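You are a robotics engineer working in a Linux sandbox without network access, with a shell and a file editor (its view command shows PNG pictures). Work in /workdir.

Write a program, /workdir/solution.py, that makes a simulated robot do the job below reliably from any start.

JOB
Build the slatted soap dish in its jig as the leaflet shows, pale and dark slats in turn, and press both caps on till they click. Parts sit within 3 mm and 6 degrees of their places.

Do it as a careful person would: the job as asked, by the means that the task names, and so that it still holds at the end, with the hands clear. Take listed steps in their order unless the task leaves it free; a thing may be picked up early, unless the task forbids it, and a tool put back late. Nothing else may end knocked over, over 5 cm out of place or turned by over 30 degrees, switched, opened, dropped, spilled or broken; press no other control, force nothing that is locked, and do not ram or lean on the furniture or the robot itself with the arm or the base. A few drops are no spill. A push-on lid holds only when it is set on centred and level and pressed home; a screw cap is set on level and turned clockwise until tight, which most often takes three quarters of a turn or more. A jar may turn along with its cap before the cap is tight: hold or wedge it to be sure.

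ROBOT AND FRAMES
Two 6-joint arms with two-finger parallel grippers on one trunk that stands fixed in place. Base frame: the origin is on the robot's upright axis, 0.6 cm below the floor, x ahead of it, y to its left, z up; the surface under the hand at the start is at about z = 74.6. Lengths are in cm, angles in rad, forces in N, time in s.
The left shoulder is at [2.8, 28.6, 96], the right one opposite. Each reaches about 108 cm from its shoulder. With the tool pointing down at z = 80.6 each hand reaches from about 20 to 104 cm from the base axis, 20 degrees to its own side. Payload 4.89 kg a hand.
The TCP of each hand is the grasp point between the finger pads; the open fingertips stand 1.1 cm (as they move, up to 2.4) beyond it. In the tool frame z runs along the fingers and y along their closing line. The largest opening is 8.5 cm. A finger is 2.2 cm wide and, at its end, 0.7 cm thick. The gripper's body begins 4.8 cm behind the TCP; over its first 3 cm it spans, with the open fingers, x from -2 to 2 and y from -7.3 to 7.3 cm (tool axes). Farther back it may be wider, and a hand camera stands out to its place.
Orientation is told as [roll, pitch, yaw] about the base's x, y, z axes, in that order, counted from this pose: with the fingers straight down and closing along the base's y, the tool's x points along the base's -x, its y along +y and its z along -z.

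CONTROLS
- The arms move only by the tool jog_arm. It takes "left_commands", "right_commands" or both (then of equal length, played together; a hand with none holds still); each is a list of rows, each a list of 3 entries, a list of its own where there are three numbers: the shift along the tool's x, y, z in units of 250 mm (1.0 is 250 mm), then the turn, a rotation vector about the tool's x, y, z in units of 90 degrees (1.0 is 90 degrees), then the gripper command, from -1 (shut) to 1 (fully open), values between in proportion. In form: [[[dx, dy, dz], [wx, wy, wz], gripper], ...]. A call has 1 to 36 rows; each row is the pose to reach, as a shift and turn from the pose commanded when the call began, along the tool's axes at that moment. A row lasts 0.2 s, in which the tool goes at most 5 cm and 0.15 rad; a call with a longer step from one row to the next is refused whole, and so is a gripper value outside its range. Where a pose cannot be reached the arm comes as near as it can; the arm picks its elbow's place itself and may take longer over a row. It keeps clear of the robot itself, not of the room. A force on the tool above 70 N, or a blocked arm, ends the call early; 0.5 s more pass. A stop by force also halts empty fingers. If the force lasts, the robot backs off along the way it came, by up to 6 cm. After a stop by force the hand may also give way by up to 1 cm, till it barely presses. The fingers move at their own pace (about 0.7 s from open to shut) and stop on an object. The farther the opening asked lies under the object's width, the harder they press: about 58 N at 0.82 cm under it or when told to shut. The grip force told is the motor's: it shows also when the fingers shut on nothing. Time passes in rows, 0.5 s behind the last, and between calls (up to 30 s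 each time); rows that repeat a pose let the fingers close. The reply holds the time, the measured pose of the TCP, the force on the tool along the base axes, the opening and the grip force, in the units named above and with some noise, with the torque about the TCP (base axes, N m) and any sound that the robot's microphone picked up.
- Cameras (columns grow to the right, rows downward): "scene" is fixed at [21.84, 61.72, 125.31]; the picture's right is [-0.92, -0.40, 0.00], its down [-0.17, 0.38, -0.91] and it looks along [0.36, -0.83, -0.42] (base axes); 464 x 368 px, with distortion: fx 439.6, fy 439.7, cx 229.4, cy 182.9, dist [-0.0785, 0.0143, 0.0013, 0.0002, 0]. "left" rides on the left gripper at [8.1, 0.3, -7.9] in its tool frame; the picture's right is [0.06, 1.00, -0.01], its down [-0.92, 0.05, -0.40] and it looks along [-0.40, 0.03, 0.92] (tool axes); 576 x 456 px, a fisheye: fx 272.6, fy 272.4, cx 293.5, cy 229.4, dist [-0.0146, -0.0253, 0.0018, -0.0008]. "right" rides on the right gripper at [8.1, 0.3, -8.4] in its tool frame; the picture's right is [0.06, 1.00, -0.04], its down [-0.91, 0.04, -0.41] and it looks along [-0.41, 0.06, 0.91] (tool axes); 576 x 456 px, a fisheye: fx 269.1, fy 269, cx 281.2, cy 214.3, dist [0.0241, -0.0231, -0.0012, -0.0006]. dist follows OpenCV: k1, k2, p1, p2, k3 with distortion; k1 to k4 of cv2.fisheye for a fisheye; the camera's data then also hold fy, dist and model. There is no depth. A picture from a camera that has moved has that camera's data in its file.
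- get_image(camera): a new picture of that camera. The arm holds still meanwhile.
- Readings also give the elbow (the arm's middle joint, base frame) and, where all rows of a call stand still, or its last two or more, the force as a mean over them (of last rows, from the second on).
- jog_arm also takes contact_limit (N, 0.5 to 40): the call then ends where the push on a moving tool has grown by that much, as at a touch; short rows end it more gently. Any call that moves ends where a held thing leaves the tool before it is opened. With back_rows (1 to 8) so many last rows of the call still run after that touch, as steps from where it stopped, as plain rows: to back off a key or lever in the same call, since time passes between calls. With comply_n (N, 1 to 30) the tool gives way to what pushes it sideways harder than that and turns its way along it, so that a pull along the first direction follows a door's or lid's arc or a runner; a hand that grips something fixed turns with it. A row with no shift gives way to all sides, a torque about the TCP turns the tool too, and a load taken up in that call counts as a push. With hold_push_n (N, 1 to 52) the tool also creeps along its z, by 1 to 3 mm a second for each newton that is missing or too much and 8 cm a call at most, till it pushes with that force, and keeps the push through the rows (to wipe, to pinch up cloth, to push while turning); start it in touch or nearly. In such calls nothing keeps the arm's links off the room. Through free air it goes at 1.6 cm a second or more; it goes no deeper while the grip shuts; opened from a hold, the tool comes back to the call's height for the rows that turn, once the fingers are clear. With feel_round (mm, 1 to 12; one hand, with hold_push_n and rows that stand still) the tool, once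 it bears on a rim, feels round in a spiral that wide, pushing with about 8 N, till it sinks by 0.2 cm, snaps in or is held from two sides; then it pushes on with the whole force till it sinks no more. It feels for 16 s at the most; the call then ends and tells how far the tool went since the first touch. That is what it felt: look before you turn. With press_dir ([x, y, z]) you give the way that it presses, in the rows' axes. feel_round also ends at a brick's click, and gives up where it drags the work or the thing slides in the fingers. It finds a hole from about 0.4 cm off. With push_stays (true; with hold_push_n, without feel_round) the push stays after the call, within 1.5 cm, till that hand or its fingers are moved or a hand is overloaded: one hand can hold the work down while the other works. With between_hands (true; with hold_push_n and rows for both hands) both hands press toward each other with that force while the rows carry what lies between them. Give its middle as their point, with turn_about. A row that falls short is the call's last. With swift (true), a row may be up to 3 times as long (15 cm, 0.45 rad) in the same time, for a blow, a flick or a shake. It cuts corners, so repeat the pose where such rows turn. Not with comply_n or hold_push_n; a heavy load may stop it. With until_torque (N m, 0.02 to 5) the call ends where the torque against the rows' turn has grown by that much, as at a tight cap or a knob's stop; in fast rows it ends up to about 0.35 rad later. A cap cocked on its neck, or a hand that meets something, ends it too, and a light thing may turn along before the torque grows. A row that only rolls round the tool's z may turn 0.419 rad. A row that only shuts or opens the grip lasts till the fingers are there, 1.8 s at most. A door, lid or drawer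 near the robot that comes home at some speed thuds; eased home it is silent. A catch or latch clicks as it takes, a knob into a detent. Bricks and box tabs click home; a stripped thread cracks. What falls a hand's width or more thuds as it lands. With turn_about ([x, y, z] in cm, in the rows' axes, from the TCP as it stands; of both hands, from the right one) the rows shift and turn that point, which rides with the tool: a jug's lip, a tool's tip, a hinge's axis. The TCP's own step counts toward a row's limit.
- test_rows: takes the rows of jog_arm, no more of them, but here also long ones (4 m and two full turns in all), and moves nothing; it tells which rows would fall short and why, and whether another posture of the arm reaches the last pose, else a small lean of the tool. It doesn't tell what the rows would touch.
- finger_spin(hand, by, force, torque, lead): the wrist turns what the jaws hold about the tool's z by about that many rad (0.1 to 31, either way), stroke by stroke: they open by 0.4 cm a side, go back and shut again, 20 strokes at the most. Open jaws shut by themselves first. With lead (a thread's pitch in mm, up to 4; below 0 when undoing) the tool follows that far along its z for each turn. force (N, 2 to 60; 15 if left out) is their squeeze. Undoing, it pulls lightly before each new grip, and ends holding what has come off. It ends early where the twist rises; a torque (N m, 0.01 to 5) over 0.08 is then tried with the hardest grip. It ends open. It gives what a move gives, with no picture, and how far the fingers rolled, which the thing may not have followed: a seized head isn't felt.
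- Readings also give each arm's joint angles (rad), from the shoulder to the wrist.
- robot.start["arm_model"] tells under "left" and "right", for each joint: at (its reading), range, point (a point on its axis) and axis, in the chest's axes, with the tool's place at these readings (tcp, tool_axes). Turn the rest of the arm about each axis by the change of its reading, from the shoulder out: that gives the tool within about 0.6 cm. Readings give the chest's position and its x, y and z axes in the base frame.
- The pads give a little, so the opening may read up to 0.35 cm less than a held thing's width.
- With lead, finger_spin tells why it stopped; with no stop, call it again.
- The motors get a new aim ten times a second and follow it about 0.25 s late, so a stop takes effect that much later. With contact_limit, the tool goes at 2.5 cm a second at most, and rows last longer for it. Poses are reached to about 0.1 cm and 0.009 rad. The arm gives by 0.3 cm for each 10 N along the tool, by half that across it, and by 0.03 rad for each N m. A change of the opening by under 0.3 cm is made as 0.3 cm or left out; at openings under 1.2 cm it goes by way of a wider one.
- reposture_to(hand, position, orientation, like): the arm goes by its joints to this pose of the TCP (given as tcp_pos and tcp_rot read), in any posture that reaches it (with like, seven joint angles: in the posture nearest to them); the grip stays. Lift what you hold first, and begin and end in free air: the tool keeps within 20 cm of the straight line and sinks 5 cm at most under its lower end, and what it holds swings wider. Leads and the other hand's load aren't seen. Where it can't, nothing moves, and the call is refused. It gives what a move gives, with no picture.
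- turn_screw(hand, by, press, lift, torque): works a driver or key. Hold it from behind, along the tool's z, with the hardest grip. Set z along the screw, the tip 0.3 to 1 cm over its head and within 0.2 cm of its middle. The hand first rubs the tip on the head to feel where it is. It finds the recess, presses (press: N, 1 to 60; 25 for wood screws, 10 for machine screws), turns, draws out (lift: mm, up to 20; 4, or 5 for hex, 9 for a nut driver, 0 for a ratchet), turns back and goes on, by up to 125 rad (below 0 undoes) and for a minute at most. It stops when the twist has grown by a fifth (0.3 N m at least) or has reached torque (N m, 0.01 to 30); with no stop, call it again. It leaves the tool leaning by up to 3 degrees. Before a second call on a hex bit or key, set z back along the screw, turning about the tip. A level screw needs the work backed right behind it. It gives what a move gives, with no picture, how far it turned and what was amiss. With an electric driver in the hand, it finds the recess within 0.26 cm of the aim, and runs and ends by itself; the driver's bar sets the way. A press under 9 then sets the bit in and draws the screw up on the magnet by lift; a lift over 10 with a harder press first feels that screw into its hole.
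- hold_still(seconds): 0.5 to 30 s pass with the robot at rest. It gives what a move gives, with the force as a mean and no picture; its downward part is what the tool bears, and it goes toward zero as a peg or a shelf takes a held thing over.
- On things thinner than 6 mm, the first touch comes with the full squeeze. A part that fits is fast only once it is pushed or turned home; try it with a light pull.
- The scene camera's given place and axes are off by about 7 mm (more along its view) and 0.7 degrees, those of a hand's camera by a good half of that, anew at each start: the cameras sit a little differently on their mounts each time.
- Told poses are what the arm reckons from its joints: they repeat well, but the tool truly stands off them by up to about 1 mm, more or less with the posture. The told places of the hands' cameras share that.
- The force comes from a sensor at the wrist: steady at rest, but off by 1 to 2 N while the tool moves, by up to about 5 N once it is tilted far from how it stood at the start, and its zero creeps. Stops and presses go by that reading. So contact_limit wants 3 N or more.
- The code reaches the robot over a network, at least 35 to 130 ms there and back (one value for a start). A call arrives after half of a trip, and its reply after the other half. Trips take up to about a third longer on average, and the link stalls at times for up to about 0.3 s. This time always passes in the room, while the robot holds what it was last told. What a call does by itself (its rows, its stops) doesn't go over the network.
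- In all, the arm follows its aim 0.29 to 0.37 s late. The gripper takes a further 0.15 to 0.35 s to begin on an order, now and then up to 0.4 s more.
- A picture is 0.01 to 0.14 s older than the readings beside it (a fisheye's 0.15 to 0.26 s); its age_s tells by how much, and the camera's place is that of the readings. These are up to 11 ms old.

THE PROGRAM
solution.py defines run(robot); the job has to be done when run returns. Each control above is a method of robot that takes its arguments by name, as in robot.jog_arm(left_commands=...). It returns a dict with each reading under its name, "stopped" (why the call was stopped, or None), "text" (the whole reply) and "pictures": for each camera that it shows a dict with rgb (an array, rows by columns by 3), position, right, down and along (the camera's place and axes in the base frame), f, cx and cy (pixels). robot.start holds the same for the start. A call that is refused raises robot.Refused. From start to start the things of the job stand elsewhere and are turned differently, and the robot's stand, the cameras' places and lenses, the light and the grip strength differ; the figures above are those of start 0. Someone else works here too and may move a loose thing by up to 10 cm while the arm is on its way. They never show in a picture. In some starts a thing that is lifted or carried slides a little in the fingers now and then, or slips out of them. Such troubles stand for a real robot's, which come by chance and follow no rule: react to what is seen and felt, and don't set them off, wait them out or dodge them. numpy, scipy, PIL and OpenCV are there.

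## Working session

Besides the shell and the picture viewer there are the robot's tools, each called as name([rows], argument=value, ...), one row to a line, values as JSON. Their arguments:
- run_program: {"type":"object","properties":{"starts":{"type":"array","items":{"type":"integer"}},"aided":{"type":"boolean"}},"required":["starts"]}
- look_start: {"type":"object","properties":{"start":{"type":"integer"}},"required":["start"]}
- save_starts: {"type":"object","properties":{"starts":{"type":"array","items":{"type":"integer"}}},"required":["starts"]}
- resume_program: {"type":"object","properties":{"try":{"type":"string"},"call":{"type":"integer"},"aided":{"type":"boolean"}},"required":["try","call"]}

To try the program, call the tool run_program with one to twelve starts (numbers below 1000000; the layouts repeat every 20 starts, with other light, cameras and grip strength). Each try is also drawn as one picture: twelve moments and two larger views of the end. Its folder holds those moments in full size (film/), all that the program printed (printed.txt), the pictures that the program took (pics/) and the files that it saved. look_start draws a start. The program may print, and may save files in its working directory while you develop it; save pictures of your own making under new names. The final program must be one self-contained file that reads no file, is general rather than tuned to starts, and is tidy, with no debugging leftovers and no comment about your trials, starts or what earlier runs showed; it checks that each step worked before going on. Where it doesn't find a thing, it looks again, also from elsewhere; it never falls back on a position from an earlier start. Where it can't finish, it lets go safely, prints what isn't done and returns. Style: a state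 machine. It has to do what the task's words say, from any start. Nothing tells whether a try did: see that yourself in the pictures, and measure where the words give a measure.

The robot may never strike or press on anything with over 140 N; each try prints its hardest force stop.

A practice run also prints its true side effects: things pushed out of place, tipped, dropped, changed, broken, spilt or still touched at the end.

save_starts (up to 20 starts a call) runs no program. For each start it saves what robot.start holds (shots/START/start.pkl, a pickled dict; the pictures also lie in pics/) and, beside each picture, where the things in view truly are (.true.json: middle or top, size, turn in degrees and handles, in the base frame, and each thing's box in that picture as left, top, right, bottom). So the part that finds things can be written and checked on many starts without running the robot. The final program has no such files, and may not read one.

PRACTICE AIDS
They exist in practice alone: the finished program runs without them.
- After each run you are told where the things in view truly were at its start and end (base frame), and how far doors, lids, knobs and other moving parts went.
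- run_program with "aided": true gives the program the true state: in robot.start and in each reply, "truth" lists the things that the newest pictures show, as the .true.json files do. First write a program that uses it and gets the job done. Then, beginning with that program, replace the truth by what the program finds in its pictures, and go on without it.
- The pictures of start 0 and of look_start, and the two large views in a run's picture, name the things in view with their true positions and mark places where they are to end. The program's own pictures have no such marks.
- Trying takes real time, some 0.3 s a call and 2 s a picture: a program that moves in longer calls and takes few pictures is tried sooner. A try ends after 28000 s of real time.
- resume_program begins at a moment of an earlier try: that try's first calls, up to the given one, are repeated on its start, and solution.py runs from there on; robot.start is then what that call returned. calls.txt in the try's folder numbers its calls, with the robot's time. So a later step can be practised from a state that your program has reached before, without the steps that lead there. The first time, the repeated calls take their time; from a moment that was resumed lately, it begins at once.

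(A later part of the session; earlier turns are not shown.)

```bash
cd /workdir; cat src/d_plan.py
```

```text
# ---------------------------------------------------------------- planning

TIP_GAP = 0.08          # between the fingertips and what a part lies on
HOVER = 4.0             # from here the hand looks once more at a part before it takes it
HEEL, TOE = -0.6, 0.85  # the most that the tool may pitch toward and away from its camera


@functools.lru_cache(maxsize=None)
def gripper_cloud(opening):
    """Points on the hand in the tool's frame, and how far each is to stay from things."""
    points, margins = [], []
    for number, (low, high) in enumerate(gripper_boxes(opening)):
        spacing, margin = (0.4, 0.06) if number < 4 else (1.1, 0.5)
        x, y = (np.linspace(low[k], high[k], int((high[k] - low[k]) / spacing) + 2) for k in (0, 1))
        face = itertools.product(x, y, high[2:])
        sides = itertools.product(x[[0, len(x) // 2, -1]], y[[0, len(y) // 2, -1]],
                                  np.linspace(low[2], high[2], 3, endpoint=False))
        points += [*face, *sides]
        margins += [margin] * (len(points) - len(margins))
    return np.array(points), np.array(margins)


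def clearance(pose, opening, obstacles):
    """How much room the hand has to spare in a pose."""
    points, margins = gripper_cloud(round(opening, 1))
    points = pose.pos + points @ pose.rot.T
    return min((float(np.min(body.distance(points) - margins)) for body in obstacles), default=9.0)


def elbow_room(part, obstacles):
    """For a few points along a part, how far off the nearest obstacle is."""
    points = part.world(np.outer([-1, -0.5, 0, 0.5, 1], [part.half[0] - part.half[1], 0, 0]))
    return np.min([body.distance(points) for body in obstacles], axis=0)


@dataclass(eq=False)
class Move:
    """What a hand is to do about a part; by itself, no more than a closer look."""
    cost: float
    hand: Hand
    part: Body
    pose: Pose


@dataclass(eq=False)
class Grasp(Move):
    """A way to take a part.  If it cannot be threaded directly from that hold, it is to be
    set down with the tool at the lean given as release."""
    width: float
    opening: float
    release: tuple
    direct: bool


@dataclass(eq=False)
class Shove(Move):
    """A push with the shut fingers, from the pose by a shift."""
    shift: np.ndarray


def holds_on_round(part):
    """Yields (cost, frame, lean, slide, release) for a bead or a cap.  The tool leans in the
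    frame and the fingertips' middle is slid along its x.  Release is the lean at which a
    tumbled part is set down again, and None for an upright one."""
    axis = part.rot[:, 2]
    if part.on_side:            # pitch the tool till the top is up
        headings = bearing(axis) + np.arange(4) * np.pi / 2
        for top in (1,) if part.kind == CAP else (1, -1):
            yield 4.0, turn_z(bearing(-top * axis)), (0, HEEL), 0.3, (0, TOE)
            yield 4.3, turn_z(bearing(top * axis)), (0, TOE), -0.3, (0, HEEL)
    else:
        headings = np.radians(np.arange(0, 360, 15))
    tumbled = axis[2] < 0.5
    for frame in map(turn_z, headings):
        if axis[2] < -0.5:      # upside down: lay it on its side first
            yield 4.0, frame, (0, HEEL), 0.0, (0, TOE)
        leans = [(0, pitch) for pitch in (0, 0.15, -0.15, 0.3, -0.3, 0.55, -0.55)] + [(0.15, 0), (-0.15, 0)]
        for lean, slide in itertools.product(leans, (0.0, 0.55, -0.55)):
            cost = 8 * abs(lean[0]) + 2 * abs(lean[1]) + abs(slide + lean[1]) + 6 * tumbled
            yield cost, frame, lean, slide, lean if tumbled else None


def holds_on_slat(part):
    """The same for a slat."""
    along = part.rot[:, 0]
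    for end in (1, -1):
        if part.on_side:        # roll the tool till it topples
            for slide, side, roll in itertools.product((0, 3, -3, 4.4, -4.4), (1, -1), (0.0, 0.2)):
                yield (4.0 + 0.1 * abs(slide) + 6 * roll, turn_z(bearing(end * along)),
                       (side * roll, 0), slide, (-0.6 * side, 0))
            continue
        for slide, roll, pitch in itertools.product((0, 0.7, -0.7, 2, -2, 3.2, -3.2, 4.4, -4.4),
                                                    (0, 0.12, -0.12, 0.25, -0.25),
                                                    (0, -0.2, 0.2, -0.4, 0.4)):
            cost = 0.6 * abs(slide) + 6 * abs(roll) + 3 * abs(pitch)
            yield cost, part.rot * [end, end, 1], (roll, pitch), slide, None


class Bench:
    """What is known of the jig, the stack on it and the loose parts, and plans among them."""

    def __init__(self, jig, builder):
        self.jig, self.builder = jig, builder
        self.level = BASE_TOP
        self.middle_tone = None
        self.parts = []
        self.mishaps = []       # places where an attempt came to nothing

    @property
    def travel_z(self):
        return self.jig.height(DOWEL_TOP) + 5.0

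    @property
    def thread_yaw(self):
        return self.jig.yaw + np.pi / 2

    def tower(self, level=None):
        return self.jig.tower(level or self.level)

    def fixtures(self, level=None):
        return [self.jig.frame(), self.jig.leaflet(), *self.tower(level)]

    def screened(self, eye, part, level=None):
        """The share of a part that the stack hides from an eye."""
        corners = part.corners()
        rays = corners + np.linspace(0.02, 0.7, 30)[:, None, None] * (eye - corners)
        return np.mean(np.min([body.distance(rays) for body in self.tower(level)], axis=(0, 1)) < 0.1)

    def obstacles(self, part, level=None):
        """What a hand at a part has to keep off."""
        bodies = [body for body in self.fixtures(level) if body.distance(part.pos) < 25]
        if part.pos[2] - part.extent(UP) < self.jig.height(-0.3):
            bodies.append(self.jig.board())
        return bodies + [other for other in self.parts
                         if other is not part and other.distance(part.pos) < part.half[0] + 8]

    def learn_woods(self, views):
        """The jig's frame is of pale wood and the dowelled slat of dark wood."""
        samples = (self.jig.frame(), self.jig.stack(BASE_TOP))
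        self.middle_tone = np.mean([wood_tone(view, body) for view in views for body in samples])

    def told(self, view, part):
        """A part with its wood told."""
        if part.is_round:
            return part
        return replace(part, kind=PALE if wood_tone(view, part) > self.middle_tone else DARK)

    def take_in(self, view, middle):
        """Brings the list of loose parts up to date with what a view shows."""
        found = [self.told(view, part) for part in spot_parts(view, self.jig, self.level, middle)]
        known = []
        for part in self.parts:
            twins = [other for other in found if other.is_round == part.is_round
                     and part.distance(other.pos) < 0.2]
            shown = in_sight(view, part, middle) and not self.screened(view.eye, part)
            if any(alike(part, twin) for twin in twins) or not (shown or twins):
                known.append(part)
                found = [other for other in found if other not in twins]
        self.parts = known + found

    def forget(self, part):
        self.parts = [other for other in self.parts if other is not part]

    def can_visit(self, hand, pose):
        return hand.reaches(pose) and hand.reaches(pose.at(self.travel_z))

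    def viewpoint(self, hand, eye, yaw):
        """A pose with the camera at eye, or as near as may be and looking toward what is below."""
        out = unit((eye - hand.shoulder) * [1, 1, 0])
        height = eye[2] - self.jig.pos[2]
        turns = [(0, Pose(eye, bearing(out) + wrap(yaw - bearing(out))))]
        turns += [(back, Pose(eye, bearing(out), (0, min(0, 0.2 - np.arctan(back / height)))))
                  for back in range(0, 28, 2)]
        for back, pose in turns:
            pose = pose.shifted(-back * out - pose.rot @ CAMERA)
            pose = pose.at(max(pose.pos[2], self.travel_z))
            if hand.reaches(pose) and clearance(pose, WIDE_OPEN, [self.jig.leaflet()]) > 0.5:
                return pose
        return None

    def stereo_poses(self, hand, part, yaw):
        """Two poses, well apart and near a yaw, from which the camera has a part in full view."""
        poses, costs = [], []
        above = np.array([*part.pos[:2], self.travel_z - CAMERA[2]])
        for swivel, x, y in itertools.product((0, 1.5, -1.5), range(-9, 4, 3), range(-9, 10, 3)):
            pose = self.viewpoint(hand, above + turn_z(yaw + swivel) @ [x, y, 0], yaw + swivel)
            if pose:
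                rays = (part.corners() - pose.eye) @ pose.rot
                ahead = -rays[:, 0] / rays[:, 2]
                lost = np.mean((ahead < -0.25) | (ahead > 0.62)) + self.screened(pose.eye, part)
                poses.append(pose)
                costs.append(8 * lost + 0.15 * np.linalg.norm(part.pos - pose.eye)
                             + 2 * abs(ahead.mean() - 0.3) + 0.5 * abs(pose.yaw - yaw))
        if len(poses) < 2:
            return []
        eyes, yaws = np.array([pose.eye for pose in poses]), [pose.yaw for pose in poses]
        baselines = np.linalg.norm(np.cross(eyes[:, None] - eyes, unit(eyes - part.pos)), axis=-1)
        totals = np.add.outer(costs, costs) + 0.3 * np.abs(np.subtract.outer(yaws, yaws))
        pair = np.unravel_index(np.argmin(totals - 0.7 * np.minimum(baselines, 10.5)), totals.shape)
        return sorted((poses[k] for k in pair), key=lambda pose: apart(pose.pos, hand.pose.pos))

    def plan_grasp(self, hand, part, level=None):
        """The cheapest way for a hand to take a part, or None."""
        obstacles, best = self.obstacles(part, level), None
        holds = holds_on_round(part) if part.is_round else holds_on_slat(part)
        for cost, frame, lean, slide, righted in sorted(holds, key=lambda hold: hold[0]):
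            direct = hand is self.builder and not righted and not any(lean) and abs(slide) < 1
            cost += 0 if direct else 3
            if best and cost > best.cost:
                continue
            leant = turn([*lean, 0.0])
            rot = frame @ leant @ DOWN
            pose = Pose.of(part.pos, rot, bearing(part.pos - hand.shoulder))
            cost += 0.08 * abs(pose.yaw - self.thread_yaw) if direct else 0.08 * abs(pose.yaw)
            width, depth = 2 * part.extent(frame[:, 1]), part.extent(frame[:, 2])
            for spare, lift in itertools.product((0.9, 0.5), (0.0, 0.35)):
                opening = width + spare
                corner = np.abs(leant[2, :2]) @ (1.1, opening / 2 + 0.72)
                low = -depth if part.is_round or not righted else 0.0
                tips = frame @ [slide, 0.0, low + TIP_GAP + corner + lift]
                trial = pose.shifted(tips - fingertip(width) * rot[:, 2])
                if lift and any(lean) or not self.can_visit(hand, trial):
                    continue
                room = clearance(trial, opening, obstacles)
                total = cost + (0.9 - spare) + 4 * lift + 4 * max(0.0, 0.5 - room)
                total += 2 * (room > 0 and self.screened(trial.eye + HOVER * UP, part, level) > 0.3)
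                if room > 0 and (best is None or total < best.cost):
                    release = righted or (lean[0] / 2, lean[1])
                    best = Grasp(total, hand, part, trial, width, opening, release, direct)
                if room > 0.5:
                    break
        return best

    def plan_shove(self, hand, part):
        """The push that leaves a part with the most room about it, or None."""
        obstacles, best = self.obstacles(part), None
        fixed = [self.jig.frame()] + [body for body in obstacles if body.kind not in SIZE]
        count = 12 if part.is_round else 4
        floor = part.pos[2] - part.extent(UP)
        for k, swivel, pitch, aside in itertools.product(range(count), np.arange(8) * np.pi / 4,
                                                         (0, -0.5, 0.5), (0, -0.6, 0.6)):
            heading = bearing(part.rot[:, 0]) + 2 * np.pi * k / count
            way, across = turn_z(heading).T[:2]
            moved = replace(part, pos=part.pos + 3.5 * way)
            pan = bearing(part.pos - hand.shoulder)
            pose = Pose(part.pos, pan + wrap(heading + swivel - pan), (0, pitch))
            tips = part.pos - way * (part.extent(way) + 1.6) + aside * across
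            tips[2] = floor + 0.25 + 1.1 * abs(np.sin(pitch))
            pose = replace(pose, pos=tips - fingertip(0) * pose.rot[:, 2])
            stops = [pose.shifted(length * way) for length in (0, 2, 4)]
            cost = 14 - np.minimum(elbow_room(moved, obstacles), 4).mean() + 0.1 * abs(pose.yaw)
            cost += abs(pitch) + abs(aside) + abs(np.sin(2 * swivel))
            cost += 0.1 * apart(moved.pos, self.builder.shoulder)
            if (best and cost > best.cost or elbow_room(moved, fixed).min() < part.half[1] - 0.2
                    or not all(self.can_visit(hand, stop) for stop in stops)):
                continue
            if clearance(pose, 0, obstacles) > 0 and all(clearance(s, 0, fixed) > 0 for s in stops):
                best = Shove(cost, hand, part, pose, 4 * way)
        return best

    def plan_rest(self, hand, held, lean):
        """The pose in which a hand lays what it holds on a free spot of the board, or None."""
        obstacles, options = self.fixtures() + self.parts, []
        for x, y in itertools.product(np.arange(-12, 12.1, 2), np.arange(-34, 34.1, 2)):
            spot = self.jig.world([x, y, 0.0])
            if any(apart(spot, place) < 4 for place in self.mishaps):
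                continue
            for swivel in (0.0, 0.8, -0.8, 1.6, -1.6):
                cost = apart(spot, hand.pose.pos) + 0.3 * np.hypot(x, y) + 5 * abs(swivel)
                options.append((cost, spot, hand.aim.yaw + swivel))
        board = self.jig.board()
        for _, spot, yaw in sorted(options, key=lambda option: option[0]):
            pose = Pose(spot, yaw, lean)
            part = pose.carried(held)
            pose = pose.shifted(spot + part.extent(UP) * UP - part.pos)
            part = pose.carried(held)
            beyond = Pose(spot + 3 * unit(spot - self.builder.shoulder)).at(self.travel_z)
            if (np.all(np.abs(board.local(part.corners())[:, :2]) < board.half[:2] - 1)
                    and elbow_room(part, obstacles).min() > 3.6
                    and elbow_room(part, self.tower()).min() > 8.5
                    and self.builder.reaches(beyond) and self.can_visit(hand, pose)
                    and clearance(pose, 3.5, obstacles) > 0.3
                    and (not (part.is_round and part.on_side) or self.can_right(part))):
                return pose
        return None

    def can_right(self, part):
        grasp = self.plan_grasp(self.builder, part)
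        return grasp is not None and abs(grasp.release[1] - grasp.pose.lean[1]) > 1

    def cheapest(self, planner, hands, parts):
        plans = [planner(hand, part) for part in parts for hand in hands]
        return min(filter(None, plans), key=self.price, default=None)

    def failures(self, part):
        return sum(apart(part.pos, place) < 2 for place in self.mishaps)

    def price(self, plan):
        """Parts by the jig go first, while the stack is low; those for the other hand go last."""
        away = self.jig.stack(self.level).distance(plan.part.pos)
        return (plan.cost + 3 * self.failures(plan.part) + 0.3 * min(away, 7) + 0.02 * away
                + 2 * (plan.hand is not self.builder))

    def in_the_way(self, part, kind):
        """Whether a part lies on the jig, or would be hard to take after the coming step."""
        room = elbow_room(part, [self.jig.frame()]).min()
        if room < 1.5 and part.pos[2] > self.jig.height(1.1):
            return True
        if room > 8 or kind not in SLATS:
            return False
        now = self.plan_grasp(self.builder, part)
        later = self.plan_grasp(self.builder, part, self.level + SIZE[BEAD][2] + SIZE[kind][2])
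        return not now or not later or later.cost > now.cost + 1.5

    def next_move(self, hands, kind):
        """The grasp or shove that leads on toward a part of a kind, or None."""
        wanted = [part for part in self.parts if part.kind == kind]
        urgent = [part for part in self.parts if self.failures(part) < 3 and self.in_the_way(part, kind)]
        urgent = [part for part in urgent if part.kind != kind] or urgent
        for parts in (urgent, wanted):
            neighbours = [other for other in self.parts if other not in parts
                          and any(elbow_room(other, [part]).min() < 3 for part in parts)]
            move = self.cheapest(self.plan_grasp, hands, parts)
            if move is None or self.price(move) > 16:
                move = (self.cheapest(self.plan_grasp, hands, neighbours)
                        or self.cheapest(self.plan_shove, hands, parts) or move)
            if move:
                return move
        looks = (Move(0.0, self.builder, part, Pose(part.pos)) for part in wanted if self.failures(part) < 3)
        return next(looks, None)
```

```bash
cd /workdir; cat src/e_job.py; cat dev/tail.py; cat dev/tr.sh
```

```text
# ---------------------------------------------------------------- the job

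TABLE_Z = 74.6          # as the task tells it; only the first looks rest on it
MOST_SETBACKS = 14      # for one step of the leaflet
MOST_PRESS = 58.0

# Places of the TCP from which the jig is sought.
LOOKOUTS = [(62, -18, 105), (62, 12, 105), (62, -45, 105), (45, -18, 105), (80, -25, 103)]

# From here, beside the dowels' tips, both are in view while a part is held.
SIGHTING = (-5.0, 4.5, 5.0)
RETRY_OFFSETS = np.array([(0, 0, 0), (0, 0, 0), (0, 1, 0), (0, -1, 0), (1, 0, 0), (-1, 0, 0)]) * 0.16

# Calibration poses: the TCP from the middle between the dowels' tips, yaw and lean.
CALIBRATION = [((0, 4, 3.2), -1.57, (0, 0)), ((0, -4, 3.2), 0, (0, 0)),
               ((-2, 5, 7), 0, (-0.45, 0)), ((-2, -5, 7), 0, (0.45, 0)), ((0, 0, 7), 2.5, (0, 0)),
               ((0, -4, 3.2), 1.57, (0, 0)), ((0, 4, 3.2), 1.57, (0, 0)), (SIGHTING, 1.57, (0, 0))]

# Places in the jig's frame that are looked at for parts, with the tool's yaw: first the board,
# then the jig's far side and the table about the board.
SEARCHES = [[(-10, 0, 0), (-10, 25, 0), (8, 25, 0), (8, 0, 0), (8, -25, 0), (-10, -25, 0)],
            [(7, -6, 1.57), (7, 6, -1.57), (8, 42, 0), (-13, 42, 0), (-24, 14, 0), (-24, -14, 0),
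             (-13, -42, 0), (8, -42, 0)]]


class State(Enum):
    FIND_JIG = auto()
    CALIBRATE = auto()
    SEARCH = auto()
    CHOOSE = auto()
    INSPECT = auto()
    SHOVE = auto()
    GRASP = auto()
    SET_DOWN = auto()
    AIM = auto()
    THREAD = auto()
    SEAT = auto()
    PRESS = auto()
    CHECK = auto()
    RECOVER = auto()
    FINISH = auto()
    END = auto()


class Job:
    """The state machine.  Each state is the method of its name and returns the next state."""

    def __init__(self, robot):
        self.robot = robot
        self.right, self.left = Hand(robot, "right"), Hand(robot, "left")
        self.hand = self.right      # the hand at work; the other one is parked
        self.bench = None
        self.jig_views = []
        self.step = 0               # of the leaflet
        self.plan = None            # the grasp or shove under way
        self.held = None            # the part in the fingers, in the tool's frame
        self.setbacks = self.searches = self.moves = self.misses = 0
        self.faults = []

    def run(self):
        state = State.FIND_JIG
        while state is not State.END:
            try:
                state = getattr(self, state.name.lower())()
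            except (Setback, self.robot.Refused) as trouble:
                print(f"step {self.step + 1}, {state.name}: {trouble}")
                self.setbacks += 1
                state = State.RECOVER if self.bench and self.setbacks < MOST_SETBACKS else State.FINISH

    # ------------------------------------------------------------ helpers

    @property
    def jig(self):
        return self.bench.jig

    @property
    def kind(self):
        return LEAFLET[self.step][0]

    def place(self, step):
        """The part of a step of the leaflet where it is to end."""
        kind, side = LEAFLET[step]
        level = BASE_TOP + sum(SIZE[k][2] for k, s in LEAFLET[:step - (side < 0)] if s >= 0)
        ends = [self.jig.dowel(side or end).pos for end in (1, -1)]
        yaw = self.bench.thread_yaw if side else bearing(ends[0] - ends[1])
        pos = [*np.mean(ends, axis=0)[:2], self.jig.height(level + SIZE[kind][2] / 2)]
        return self.jig.part(kind, pos, turn_z(yaw))

    def rise(self):
        if self.hand.aim.pos[2] < self.bench.travel_z - 0.3:
            self.hand.move(self.hand.aim.at(self.bench.travel_z), step=3.0)

    def travel(self, pose):
        """Goes to a pose by way of a height that clears the dowels."""
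        hand, z = self.hand, self.bench.travel_z
        start, end = (p.at(z) if p.pos[2] < z - 0.3 else p for p in (hand.aim, pose))
        way = [start, end]
        if not all(map(hand.reaches, start.path_to(end, 3.0))):
            nearer = 8 * unit((hand.shoulder - end.pos) * [1, 1, 0])
            way[1:1] = [start.shifted(nearer), end.shifted(nearer)]
        corners = [corner for corner in way if corner not in (hand.aim, pose)]
        hand.move(*corners, pose, step=3.0 if self.held else 4.5)

    def park(self, hand):
        parked = Pose(np.array(PARKED[hand.name]))
        if np.linalg.norm(hand.aim.pos - parked.pos) > 1:
            hand.move(parked)

    def work_with(self, hand):
        if hand is not self.hand:
            self.rise()
            self.park(self.hand)
            self.hand = hand
        hand.grip = WIDE_OPEN
        if hand.mount is None:
            self.calibrate_helper()

    def calibrate_helper(self):
        """Calibrates the left hand's camera on the jig, which is known by now."""
        hand, views = self.hand, []
        out = unit((self.jig.pos - hand.shoulder) * [1, 1, 0])
        for aside, height in ((9, 26), (-9, 26), (0, 22)):
            eye = self.jig.pos - 8 * out + aside * np.cross(UP, out) + height * UP
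            poses = (self.bench.viewpoint(hand, eye - back * out, bearing(out)) for back in (0, 8, 16))
            pose = next(filter(None, poses), None)
            if pose:
                self.travel(pose)
                views.append(hand.picture())
        _, mount, support = fit_jig(views, self.jig, known=True)
        hand.mount = mount if support > 0.5 else np.zeros(6)

    def look(self):
        return self.hand.picture().corrected(self.hand.mount).balanced(self.jig)

    def look_from(self, eye, yaw):
        pose = self.bench.viewpoint(self.hand, eye, yaw)
        if pose is None:
            return None
        self.travel(pose)
        return self.look()

    def check_hold(self):
        if self.hand.opening < self.plan.width - 0.45:
            raise Setback(f"the {self.plan.part.kind} is not in the fingers")

    def let_go(self, opening):
        self.hand.set_fingers(opening)
        self.held = None
        self.rise()

    def touch_top(self, part, aside=0.0):
        """Sets the shut fingers on a part in its place.  Returns how much too high it is."""
        hand = self.hand
        top = Pose(part.world([aside, 0.0, part.half[2] + fingertip(0)]), self.bench.thread_yaw)
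        hand.grip = 0.0
        self.travel(top.at(self.bench.travel_z))
        hand.set_fingers(0.0)
        hand.align(top.at(self.bench.travel_z - 0.7))
        if not hand.lower(top.pos[2] + 0.7, 0.4):
            hand.lower(top.pos[2] - 1.0, 0.15)
        return hand.pose.pos[2] - top.pos[2]

    # ------------------------------------------------------------ states

    def find_jig(self):
        hand = self.hand
        self.park(self.left)
        for lookout in LOOKOUTS:
            hand.move(Pose(np.array(lookout, float), 0.0, (0.0, -0.15)))
            views = [hand.picture()]
            top = TABLE_Z + BOARD_SIZE[2] + JIG_SIZE[2]
            found = spot_jig(views[0], top)
            if found is None:
                continue
            bench = Bench(found, hand)
            for eye in ((-12, -14, 32), (-12, 14, 32), (-5, 0, 28)):
                pose = bench.viewpoint(hand, found.world(eye), found.yaw)
                if pose:
                    hand.move(pose)
                    views.append(hand.picture())
            guesses = [spot_jig(views[-1], top + rise) for rise in (-1.5, -0.3, 0.9)]
            fits = [fit_jig(views, guess) for guess in guesses if guess]
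            jig, _, support = max(fits, key=lambda fit: fit[2], default=(None, None, 0.0))
            if support > 0.55:
                self.bench, self.jig_views = Bench(jig, hand), views
                return State.CALIBRATE
        self.faults.append("the jig was not found")
        return State.FINISH

    def calibrate(self):
        hand, jig, views = self.hand, self.jig, list(self.jig_views)
        for offset, yaw, lean in CALIBRATION:
            pose = Pose(jig.world(offset) + DOWEL_TOP * jig.scale * UP, jig.yaw + yaw, lean)
            if hand.reaches(pose):
                hand.move(pose)
                views.append(hand.picture())
        jig, mount, support = fit_jig(views, jig)
        if support < 0.55:
            raise Setback("the pictures of the jig do not agree")
        self.bench.jig, hand.mount = jig, mount
        self.bench.learn_woods([view.corrected(mount).balanced(jig) for view in self.jig_views[1:]])
        print(f"jig at {jig.pos.round(2)}, scale {jig.scale:.3f}")
        return State.SEARCH

    def search(self):
        if self.searches == 2 * len(SEARCHES):
            self.faults.append(f"no {self.kind} was found that could be taken")
            return State.FINISH
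        self.work_with(self.right)
        for x, y, yaw in SEARCHES[self.searches % len(SEARCHES)]:
            middle, yaw = self.jig.world([x, y, 0]), self.jig.yaw + yaw
            view = self.look_from(middle + turn_z(yaw) @ [-5, 0, 32], yaw)
            if view:
                self.bench.take_in(view, middle)
        self.searches += 1
        return State.CHOOSE

    def choose(self):
        self.moves += 1
        if self.moves > 3 * MOST_SETBACKS:
            return State.FINISH
        self.plan = self.bench.next_move((self.right, self.left), self.kind)
        return State.INSPECT if self.plan else State.SEARCH

    def inspect(self):
        """Measures the chosen part and its neighbours from two sides, and plans anew."""
        bench, chosen = self.bench, self.plan.part
        self.work_with(self.plan.hand)
        tries = bench.failures(chosen)
        swivel = (0.0, 0.0, 0.8, -0.8)[tries % 4]
        views = []
        for pose in bench.stereo_poses(self.hand, chosen, self.plan.pose.yaw + swivel):
            self.travel(pose)
            views.append(self.look())
        bench.forget(chosen)
        if not views:
            bench.mishaps.append(chosen.pos)
            raise Setback(f"the {chosen.kind} cannot be looked at")
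        for view in views:
            bench.take_in(view, chosen.pos)
        measured = []
        for part in [part for part in bench.parts if part.distance(chosen.pos) < chosen.half[0] + 4]:
            fitted = measure_part(views, part, self.jig, bench.level)
            if fitted or tries or apart(part.pos, chosen.pos) < 1.5:
                bench.forget(part)
            if fitted and all(other.distance(fitted.pos) > 0 for other in measured):
                measured.append(bench.told(views[-1], fitted))
        bench.parts += measured
        self.plan = bench.next_move((self.right, self.left), self.kind)
        bench.mishaps.append(chosen.pos)
        if self.plan is None or self.plan.part not in measured or self.plan.hand is not self.hand:
            return State.CHOOSE
        return {Grasp: State.GRASP, Shove: State.SHOVE}.get(type(self.plan), State.CHOOSE)

    def shove(self):
        hand, start = self.hand, self.plan.pose
        hand.grip = 0.0
        self.travel(start.at(self.bench.travel_z))
        hand.set_fingers(0.0)
        hand.move(start.shifted(3 * UP))
        if hand.lower(start.pos[2], 0.3) and hand.pose.pos[2] > start.pos[2] + 0.4:
            raise Setback("the fingers came down on something")
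        hand.jog(hand.aim.path_to(hand.aim.shifted(self.plan.shift), 0.3), contact_limit=8)
        hand.move(hand.aim.shifted(-0.1 * self.plan.shift))
        self.rise()
        self.plan.part.pos = self.plan.part.pos + (hand.pose.pos - start.pos) * [1, 1, 0]
        return State.INSPECT

    def grasp(self):
        hand, grasp = self.hand, self.plan
        hand.grip = grasp.opening
        self.travel(grasp.pose.at(self.bench.travel_z))
        hand.move(grasp.pose.shifted(HOVER * UP))
        part = replace(grasp.part, pos=grasp.part.pos.copy())
        if self.bench.screened(hand.pose.eye, part) < 0.3:
            part, support = fit_part([self.look()], part, (0.15, 0.15, 0.01), 0.005)
            if support < 0.3:
                raise Setback(f"the {part.kind} is no longer where it was")
        pose = grasp.pose.shifted(part.pos - grasp.part.pos)
        hand.align(pose.shifted((HOVER - 0.5) * UP))
        if hand.lower(pose.pos[2] + 1.8, 0.4):
            raise Setback("the hand came down on something")
        hand.align(pose.shifted(1.5 * UP))
        unloaded = hand.push
        if any(hand.lower(pose.pos[2] - depth, 0.15) for depth in (0.1, 0.2, 0.3, 0.4)):
            if hand.pose.pos[2] > pose.pos[2] + 0.35:
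                raise Setback("the fingers came down on something")
            if part.tilt < 0.05:
                part.pos[2] += hand.pose.pos[2] + TIP_GAP - pose.pos[2]
            hand.move(hand.aim.shifted((TIP_GAP + 0.05 + ARM_GIVE * (hand.push - unloaded)) * UP))
        self.held = hand.pose.holding(part)
        self.held.pos[1] = 0.0
        if grasp.direct:
            self.held.rot = DOWN
        hand.set_fingers(0.0)
        self.check_hold()
        if hand.opening > grasp.width + 0.3:
            self.let_go(grasp.opening)
            raise Setback(f"the fingers hold more than the {part.kind}")
        self.bench.forget(grasp.part)
        return State.AIM if grasp.direct and part.kind == self.kind else State.SET_DOWN

    def set_down(self):
        hand, held = self.hand, self.held
        pose = self.bench.plan_rest(hand, held, self.plan.release)
        if pose is None:
            pose = self.plan.pose
        self.travel(pose.shifted(3 * UP))
        self.check_hold()
        hand.lower(pose.pos[2] - 0.5, 0.25, 3)
        self.bench.parts.append(self.jig.laid(held.kind, pose.carried(held).pos, pose.yaw))
        self.let_go(self.plan.width + 1.2)
        return State.CHOOSE

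    def aim(self):
        """Measures, from beside the jig, the part in the fingers and the dowels' tips."""
        hand, bench = self.hand, self.bench
        self.travel(Pose(self.jig.world(SIGHTING), bench.thread_yaw).at(bench.travel_z))
        self.check_hold()
        view = self.look()
        part = measure_held(view, hand.pose.carried(self.held))
        if part is None:
            return State.SET_DOWN
        self.held = hand.pose.holding(part)
        caps = [self.place(step) for step in range(self.step) if LEAFLET[step][0] == CAP]
        jig = track_jig(view.without([part, *caps]), self.jig, bench.level + SIZE[BEAD][2])
        if jig is None:
            view = self.look_from(self.jig.world([0, -2, 36]), bench.thread_yaw)
            found = view and spot_jig(view.without([hand.pose.carried(self.held)]), self.jig.height(JIG_SIZE[2]))
            if found:
                bench.jig = Jig([*found.pos[:2], self.jig.pos[2]], found.yaw, self.jig.scale)
            raise Setback("the dowels are not where they were")
        bench.jig = jig
        return State.THREAD

    def thread(self):
        """Sets the part over the dowel's tip; a light push lets the chamfers centre it."""
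        hand, held, place = self.hand, self.held, self.place(self.step)
        rot = place.rot @ held.rot.T
        tip = np.array([*place.pos[:2], self.jig.height(DOWEL_TOP) + place.half[2]])
        tip += self.jig.rot @ RETRY_OFFSETS[self.misses % len(RETRY_OFFSETS)]
        entry = Pose.of(tip - rot @ held.pos, rot, self.bench.thread_yaw)
        hand.clicked = False
        hand.move(entry.at(self.bench.travel_z), entry.shifted(1.2 * UP), step=2.0)
        hand.align(entry.shifted(0.8 * UP))
        hand.align(entry.shifted(0.4 * UP))
        for limit in (3, 8, 16) if self.kind == CAP else (3, 7):
            if hand.pose.pos[2] > entry.pos[2] - 0.58:
                hand.lower(entry.pos[2] - 0.9, 0.12, limit)
                self.check_hold()
        if hand.pose.pos[2] > entry.pos[2] - 0.43:
            self.misses += 1
            raise Setback(f"the {self.kind} did not go on")
        return State.SEAT

    def seat(self):
        """Slides the part down as far as the dowel lets the palm go, and lets go of it."""
        hand, place = self.hand, self.place(self.step)
        above = hand.pose.carried(self.held).pos[2] - place.pos[2]
        if self.kind != CAP:
            hand.lower(hand.aim.pos[2] - above - 0.4, 0.35)
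        above = hand.pose.carried(self.held).pos[2] - place.pos[2]
        felt_home = abs(above) < 0.3 and hand.opening > self.plan.width - 0.45
        self.let_go(self.plan.width + 1.0)
        return State.CHECK if self.kind == BEAD or self.kind != CAP and felt_home else State.PRESS

    def press(self):
        """Presses a cap on till it clicks, or nudges a slat down that may have stuck."""
        hand, place = self.hand, self.place(self.step)
        unloaded = hand.push
        above = self.touch_top(place)
        while -0.35 < above < 8:
            enough = 15.0 if hand.clicked or self.kind != CAP else MOST_PRESS
            if hand.push - unloaded > enough or hand.jog([hand.aim.shifted(-0.15 * UP)] * 2):
                break
            above = hand.pose.pos[2] - fingertip(0) - place.pos[2] - place.half[2]
        self.rise()
        if above > 0.35:
            self.faults.append(f"the {self.kind} of step {self.step + 1} does not go down")
            return State.FINISH
        if above < -0.35:
            raise Setback(f"the {self.kind} is not in its place")
        if self.kind == CAP and not hand.clicked:
            self.faults.append(f"the cap of step {self.step + 1} was not heard to click")
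        return State.CHECK

    def check(self):
        """Looks whether the part is in its place, and goes on to the next step if it is."""
        place = self.place(self.step)
        self.hand.grip = WIDE_OPEN
        side = LEAFLET[self.step][1]
        for x, y in ((-9, 4 * side - 3), (-13, 6 * side + 3)):
            view = self.look_from(self.jig.world([x, y, 23]), self.bench.thread_yaw - 0.8)
            if view and shows_part(view, place):
                break
        else:
            raise Setback(f"the {self.kind} is not seen in its place")
        print(f"step {self.step + 1}: {self.kind} in place")
        if side == 0:
            self.bench.level += SIZE[BEAD][2] + SIZE[self.kind][2]
        self.step += 1
        self.setbacks = self.searches = self.moves = self.misses = 0
        self.bench.mishaps.clear()
        return State.CHOOSE if self.step < len(LEAFLET) else State.FINISH

    def recover(self):
        """Gets clear after a setback and finds out where to go on."""
        hand = self.hand
        if self.right.mount is None:
            self.rise()
            return State.FIND_JIG
        if self.held and hand.opening > self.plan.width - 0.45:
            self.rise()
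            threading = self.plan.direct and self.held.kind == self.kind and self.setbacks % 3
            return State.AIM if threading else State.SET_DOWN
        if self.held:
            over_dowel = apart(hand.pose.carried(self.held).pos, self.place(self.step).pos) < 0.5
            self.let_go(self.plan.width + 1.0)
            if over_dowel:
                return State.CHECK if self.kind == BEAD else State.PRESS
        self.rise()
        self.searches = 0
        return State.SEARCH

    def finish(self):
        try:
            if self.held:
                self.set_down()
            if self.bench:
                self.rise()
            self.hand.grip = WIDE_OPEN
            self.park(self.hand)
        except (Setback, self.robot.Refused) as trouble:
            self.faults.append(f"the hand could not be drawn clear: {trouble}")
        if self.step < len(LEAFLET):
            self.faults.append("still to go on: " + ", ".join(kind for kind, _ in LEAFLET[self.step:]))
        print("Not done: " + "; ".join(self.faults) if self.faults else "The soap dish is built.")
        return State.END


def run(robot):
    Job(robot).run()


# ---- dev harness (not part of the final program)
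import pickle as _pk, traceback as _tb, time as _tm
_K={'spacer bead':BEAD,'dowel cap':CAP,'pale slat':PALE,'dark slat':DARK}
np.set_printoptions(precision=2,suppress=True,linewidth=200)
class _Spy:
    def __init__(s,r): s.r=r;s.start=r.start;s.Refused=r.Refused;s.log=[];s.truth=[];s.lines=[];s.clock=0;s.state=''
    def __getattr__(s,n):
        def f(**kw):
            if _HOOK: kw=_HOOK(s,n,kw) or kw
            d=getattr(s.r,n)(**kw);s.log.append((n,kw,d,s.state))
            if d.get('truth') and n=='get_image': s.truth=d['truth']
            s.clock=d.get('clock',s.clock)
            if n=='jog_arm' and (d['stopped'] and 'as much as' not in d['stopped'] or d.get('heard') or 'feel_round' in kw):
                s.lines.append(f"      #{len(s.log)} {d['stopped']} heard={d.get('heard')} {'feel' if 'feel_round' in kw else ''}")
            return d
        return f
_HOOK=None
def _wrap(job,spy,name):
    f=getattr(job,name)
    def g():
        spy.state=name;t0=_tm.process_time();n0=len(spy.log);r=None
        try:
            r=f();return r
        except Setback as e:
            r=e;raise
        finally:
            m=f"#{n0+1} t{spy.clock:.0f} s{job.step+1} {name}->{getattr(r,'name',r)} {_tm.process_time()-t0:.1f}s"
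            p=job.plan;h=job.hand
            def near(b):
                c=[t for t in spy.truth if _K.get(t['name'])==b.kind]
                if not c: return ''
                t=min(c,key=lambda t:np.linalg.norm(b.pos-t['centre']))
                return f" err{(b.pos-t['centre'])@h.pose.rot} tilt {np.degrees(b.tilt):.0f}/{t['tilt']}"
            if name in('choose','inspect') and p: m+=f" {type(p).__name__} {p.hand.name} {p.part.kind} {job.jig.local(p.part.pos)} c{p.cost:.1f} yaw{p.pose.yaw:.1f} lean{np.array(p.pose.lean)} dir={getattr(p,'direct','')}"
            if name=='inspect' and p: m+=near(p.part)
            if name in('grasp','aim') and job.held: m+=f" held{job.held.pos} op{h.opening}"
            if name=='aim' and job.held: m+=near(h.pose.carried(job.held))
            if name in('aim','calibrate'): m+=f" jig{job.jig.pos[:2]} {job.jig.shifts} {[t['centre'][:2] for t in spy.truth if 'dowelled' in t['name']]}"
            if name=='search': m+=' '+str({k:sum(q.kind==k for q in job.bench.parts) for k in SIZE})
            if name in('thread','seat','press'): m+=' '+' '.join(f"{d[h.name+'_tcp_pos'][2]-job.jig.pos[2]:.2f}/{d[h.name+'_wrist_force'][2]:.0f}{'*' if d['stopped'] else ''}" for n,k,d,_ in spy.log[n0:] if n=='jog_arm')
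            spy.lines.append(m)
    setattr(job,name,g)
def run(robot):
    spy=_Spy(robot);job=Job(spy);spy.job=job
    for st in State:
        if st is not State.END: _wrap(job,spy,st.name.lower())
    try: job.run()
    except Exception: print(_tb.format_exc())
    finally:
        open('trace.txt','w').write('\n'.join(spy.lines)+'\n')
        _pk.dump(dict(start=robot.start,log=spy.log),open('log.pkl','wb'))
#!/bin/bash
# tr.sh run regex
grep -E "$2" /workdir/runs/$1/trace.txt | sed -E 's/Grasp right //; s/lean\[ ?-?0\. +-?0\. *\] dir=True//; s/ t[0-9]+ / /; s/ [0-9.]+s( |$)/ /; s/ +/ /g; s/; the commanded pose is now the measured one//' | cut -c1-${3:-190}
```

```bash
cd /workdir; ls runs | tail -12; for r in $(ls -d runs/014* ); do echo == $r; ls $r | head -3; done | head -30
```

```text
012_start116
012_start117
013_start100
013_start105
013_start113
013_start126
014_start146
014_start148
014_start152
014_start153
014_start155
014_start158
== runs/014_start146
calls.txt
film
film.png
== runs/014_start148
calls.txt
film
film.png
== runs/014_start152
calls.txt
film
film.png
== runs/014_start153
calls.txt
film
film.png
== runs/014_start155
calls.txt
film
film.png
== runs/014_start158
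calls.txt
film
film.png
```

```bash
cd /workdir; dev/tr.sh 014_start146 ' s(1|10) ' 230 | head -70; echo; dev/tr.sh 014_start153 ' s(3) ' 230 | head -30
```

```text
#1 s1 find_jig->CALIBRATE 
#10 s1 calibrate->SEARCH jig[ 82.33 -21.5 ] [-0.01 0.02 -0.01 0.02] [[82.3, -21.5]]
#27 s1 search->CHOOSE {'bead': 8, 'pale slat': 1, 'dark slat': 2, 'cap': 2}
#39 s1 choose->INSPECT bead [5.28 2.33 0.45] c0.1 yaw2.9 
#39 s1 inspect->GRASP bead [5.27 2.31 0.44] c0.1 yaw2.9 err[ 0.04 -0.04 0.02] tilt 0/0
#44 s1 grasp->AIM held[-0. 0. 2.] op1.56
#54 s1 aim->stopped in row 7 (right hand): the held thing left the tool held[-0. 0. 2.] op0.0 err[ -0.11 -0.01 -12.57] tilt 0/0 jig[ 82.33 -21.5 ] [-0.01 0.02 -0.01 0.02] [[82.3, -21.5]]
#55 s1 recover->SEARCH 
#56 s1 search->CHOOSE {'bead': 8, 'pale slat': 2, 'dark slat': 2, 'cap': 2}
#69 s1 choose->INSPECT bead [ 4.93 -8.98 0.45] c0.0 yaw1.6 
#69 s1 inspect->GRASP bead [ 4.89 -8.96 0.44] c0.0 yaw1.8 err[-0.01 -0.06 0.02] tilt 0/0
#73 s1 grasp->AIM held[-0.02 0. 2.06] op1.48
#83 s1 aim->stopped in row 12 (right hand): the held thing left the tool held[-0.02 0. 2.06] op0.0 err[ -4.92 -2.32 -12.47] tilt 0/0 jig[ 82.33 -21.5 ] [-0.01 0.02 -0.01 0.02] [[82.3, -21.5]]
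#84 s1 recover->SEARCH 
#85 s1 search->CHOOSE {'bead': 8, 'pale slat': 2, 'dark slat': 2, 'cap': 2}
#97 s1 choose->INSPECT bead [-0.26 -1.48 1.69] c5.8 yaw1.6 
#97 s1 inspect->GRASP bead [-0.41 -1.43 1.76] c3.7 yaw-1.3 err[-0. -0.12 0.3 ] tilt 0/0
#101 s1 grasp->AIM held[-0.52 0. 2.37] op1.56
#113 s1 aim->THREAD held[-0.59 0.01 2.37] op1.56 err[-0.32 -0.01 0.28] tilt 0/0 jig[ 82.35 -21.52] [-0.04 0. -0.01 -0.07] [[82.3, -21.5]]
#116 s1 thread->the bead did not go on 14.07/-0 13.65/0 13.25/-0 12.52/1* 12.51/1*
#121 s1 recover->SET_DOWN 
#122 s1 set_down->CHOOSE 
#126 s1 choose->INSPECT bead [-6.26 -1.62 0.45] c0.1 yaw0.5 
#126 s1 inspect->GRASP bead [-6.26 -1.59 0.45] c0.1 yaw0.5 err[-0.06 -0.09 0.01] tilt 0/0
#130 s1 grasp->AIM held[0.11 0. 2.04] op1.52
#140 s1 aim->THREAD held[ 0.1 -0.03 2.04] op1.52 err[-0.03 0.01 -0.07] tilt 0/0 jig[ 82.35 -21.5 ] [-0.03 0.02 -0.02 0.03] [[82.3, -21.5]]
#142 s1 thread->SEAT 13.77/-0 13.37/0 12.94/0 11.66/0
#146 s1 seat->CHECK 5.20/1* 5.20/-0 15.02/-1
#351 s10 check->CHOOSE 
#353 s10 choose->INSPECT bead [10.99 12.91 0.45] c3.9 yaw0.0 lean[ 0. -0.3] dir=False
#353 s10 inspect->GRASP bead [10.97 12.92 0.45] c3.9 yaw0.0 lean[ 0. -0.3] dir=False err[-0.09 -0.04 0.03] tilt 0/0
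#357 s10 grasp->SET_DOWN held[0.54 0. 2.19] op1.6
#367 s10 set_down->stopped in row 6 (right hand): the held thing left the tool 
#368 s10 recover->SEARCH 
#369 s10 search->CHOOSE {'bead': 2, 'pale slat': 0, 'dark slat': 1, 'cap': 2}
#382 s10 choose->INSPECT bead [ 1.85 30.81 0.45] c3.9 yaw0.0 lean[ 0. -0.3] dir=False
#382 s10 inspect->GRASP bead [ 1.85 30.78 0.44] c3.9 yaw0.0 lean[ 0. -0.3] dir=False err[-0.04 -0.07 0.03] tilt 0/0
#386 s10 grasp->the bead is no longer where it was 
#389 s10 recover->SEARCH 
#390 s10 search->CHOOSE {'bead': 2, 'pale slat': 0, 'dark slat': 1, 'cap': 2}
#402 s10 choose->INSPECT bead [ 3.09 37.56 0.45] c4.1 yaw0.0 lean[ 0. -0.55] dir=False
#402 s10 inspect->GRASP bead [ 3.15 37.51 0.43] c4.1 yaw-0.0 lean[ 0. -0.55] dir=False err[-0.02 -0.04 0.04] tilt 0/0
#406 s10 grasp->SET_DOWN held[0.57 0. 2.3 ] op1.48
#415 s10 set_down->CHOOSE 
#419 s10 choose->INSPECT bead [-4. 24. 0.45] c0.0 yaw1.6 
#419 s10 inspect->GRASP bead [-4.13 23.99 0.44] c0.0 yaw1.6 err[-0.02 -0.03 0.02] tilt 0/0
#423 s10 grasp->AIM held[-0.06 0. 2.03] op1.48
#433 s10 aim->THREAD held[-0.29 0.02 2.03] op1.48 err[-0.2 -0.04 0.23] tilt 0/0 jig[ 82.33 -21.48] [0.02 0.07 0.02 0.06] [[82.3, -21.5]]
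#435 s10 thread->the bead did not go on 13.78/1 13.35/0 12.89/0 12.22/1* 12.10/1*
#440 s10 recover->SET_DOWN 
#441 s10 set_down->CHOOSE 
#445 s10 choose->INSPECT bead [-10. -2. 0.45] c0.0 yaw1.6 
#445 s10 inspect->GRASP bead [-9.79 -2.2 0.44] c0.0 yaw1.6 err[-0.03 -0. 0.02] tilt 0/0
#449 s10 grasp->AIM held[0.01 0. 2.07] op1.48
#458 s10 aim->THREAD held[-0.04 -0.04 2.07] op1.48 err[-0.08 -0.03 -0.03] tilt 1/0 jig[ 82.36 -21.49] [ 0.03 -0.02 0.03 -0. ] [[82.3, -21.5]]
#460 s10 thread->SEAT 13.80/1 13.39/1 12.99/0 11.64/1
#464 s10 seat->CHECK 9.72/2* 9.73/1 15.00/-0

#114 s3 check->CHOOSE 
#116 s3 choose->INSPECT dark slat [ 1.97 -9.84 0.39] c2.0 yaw0.7 lean[-0.1 -0. ] dir=True
#116 s3 inspect->CHOOSE pale slat [-14.82 -12.6 0.49] c0.0 yaw1.4 err[0.07 0.17 0.06] tilt 0/0
#120 s3 choose->INSPECT pale slat [-14.82 -12.6 0.49] c0.0 yaw1.4 
#120 s3 inspect->CHOOSE pale slat [ 0.46 -28.62 0.49] c0.1 yaw0.0 err[ 0.12 -0.01 0.06] tilt 0/0
#124 s3 choose->INSPECT pale slat [ 0.46 -28.62 0.49] c0.1 yaw0.0 
#124 s3 inspect->GRASP pale slat [ 0.48 -28.56 0.41] c0.1 yaw0.0 err[-0.01 -0.06 0.13] tilt 0/0
#128 s3 grasp->AIM held[0.04 0. 2. ] op1.95
#137 s3 aim->THREAD held[-0. 0. 2.16] op1.95 err[-0.06 0.05 0.24] tilt 0/0 jig[ 65.25 -25.13] [-0.02 0.04 -0.08 0.02] [[65.2, -25.0]]
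#139 s3 thread->the pale slat did not go on 13.82/-0 13.28/-0 12.98/0 12.33/0* 12.31/1*
#144 s3 recover->AIM 
#145 s3 aim->THREAD held[ 0.04 -0.02 2.09] op1.95 err[-0.01 0.02 0.18] tilt 0/0 jig[ 65.27 -25.11] [-0.01 0.06 -0.04 0.07] [[65.2, -25.0]]
#147 s3 thread->SEAT 13.58/0 13.28/-0 12.75/-0 11.46/-0
#151 s3 seat->CHECK 4.95/1* 4.95/0 14.83/-0
```

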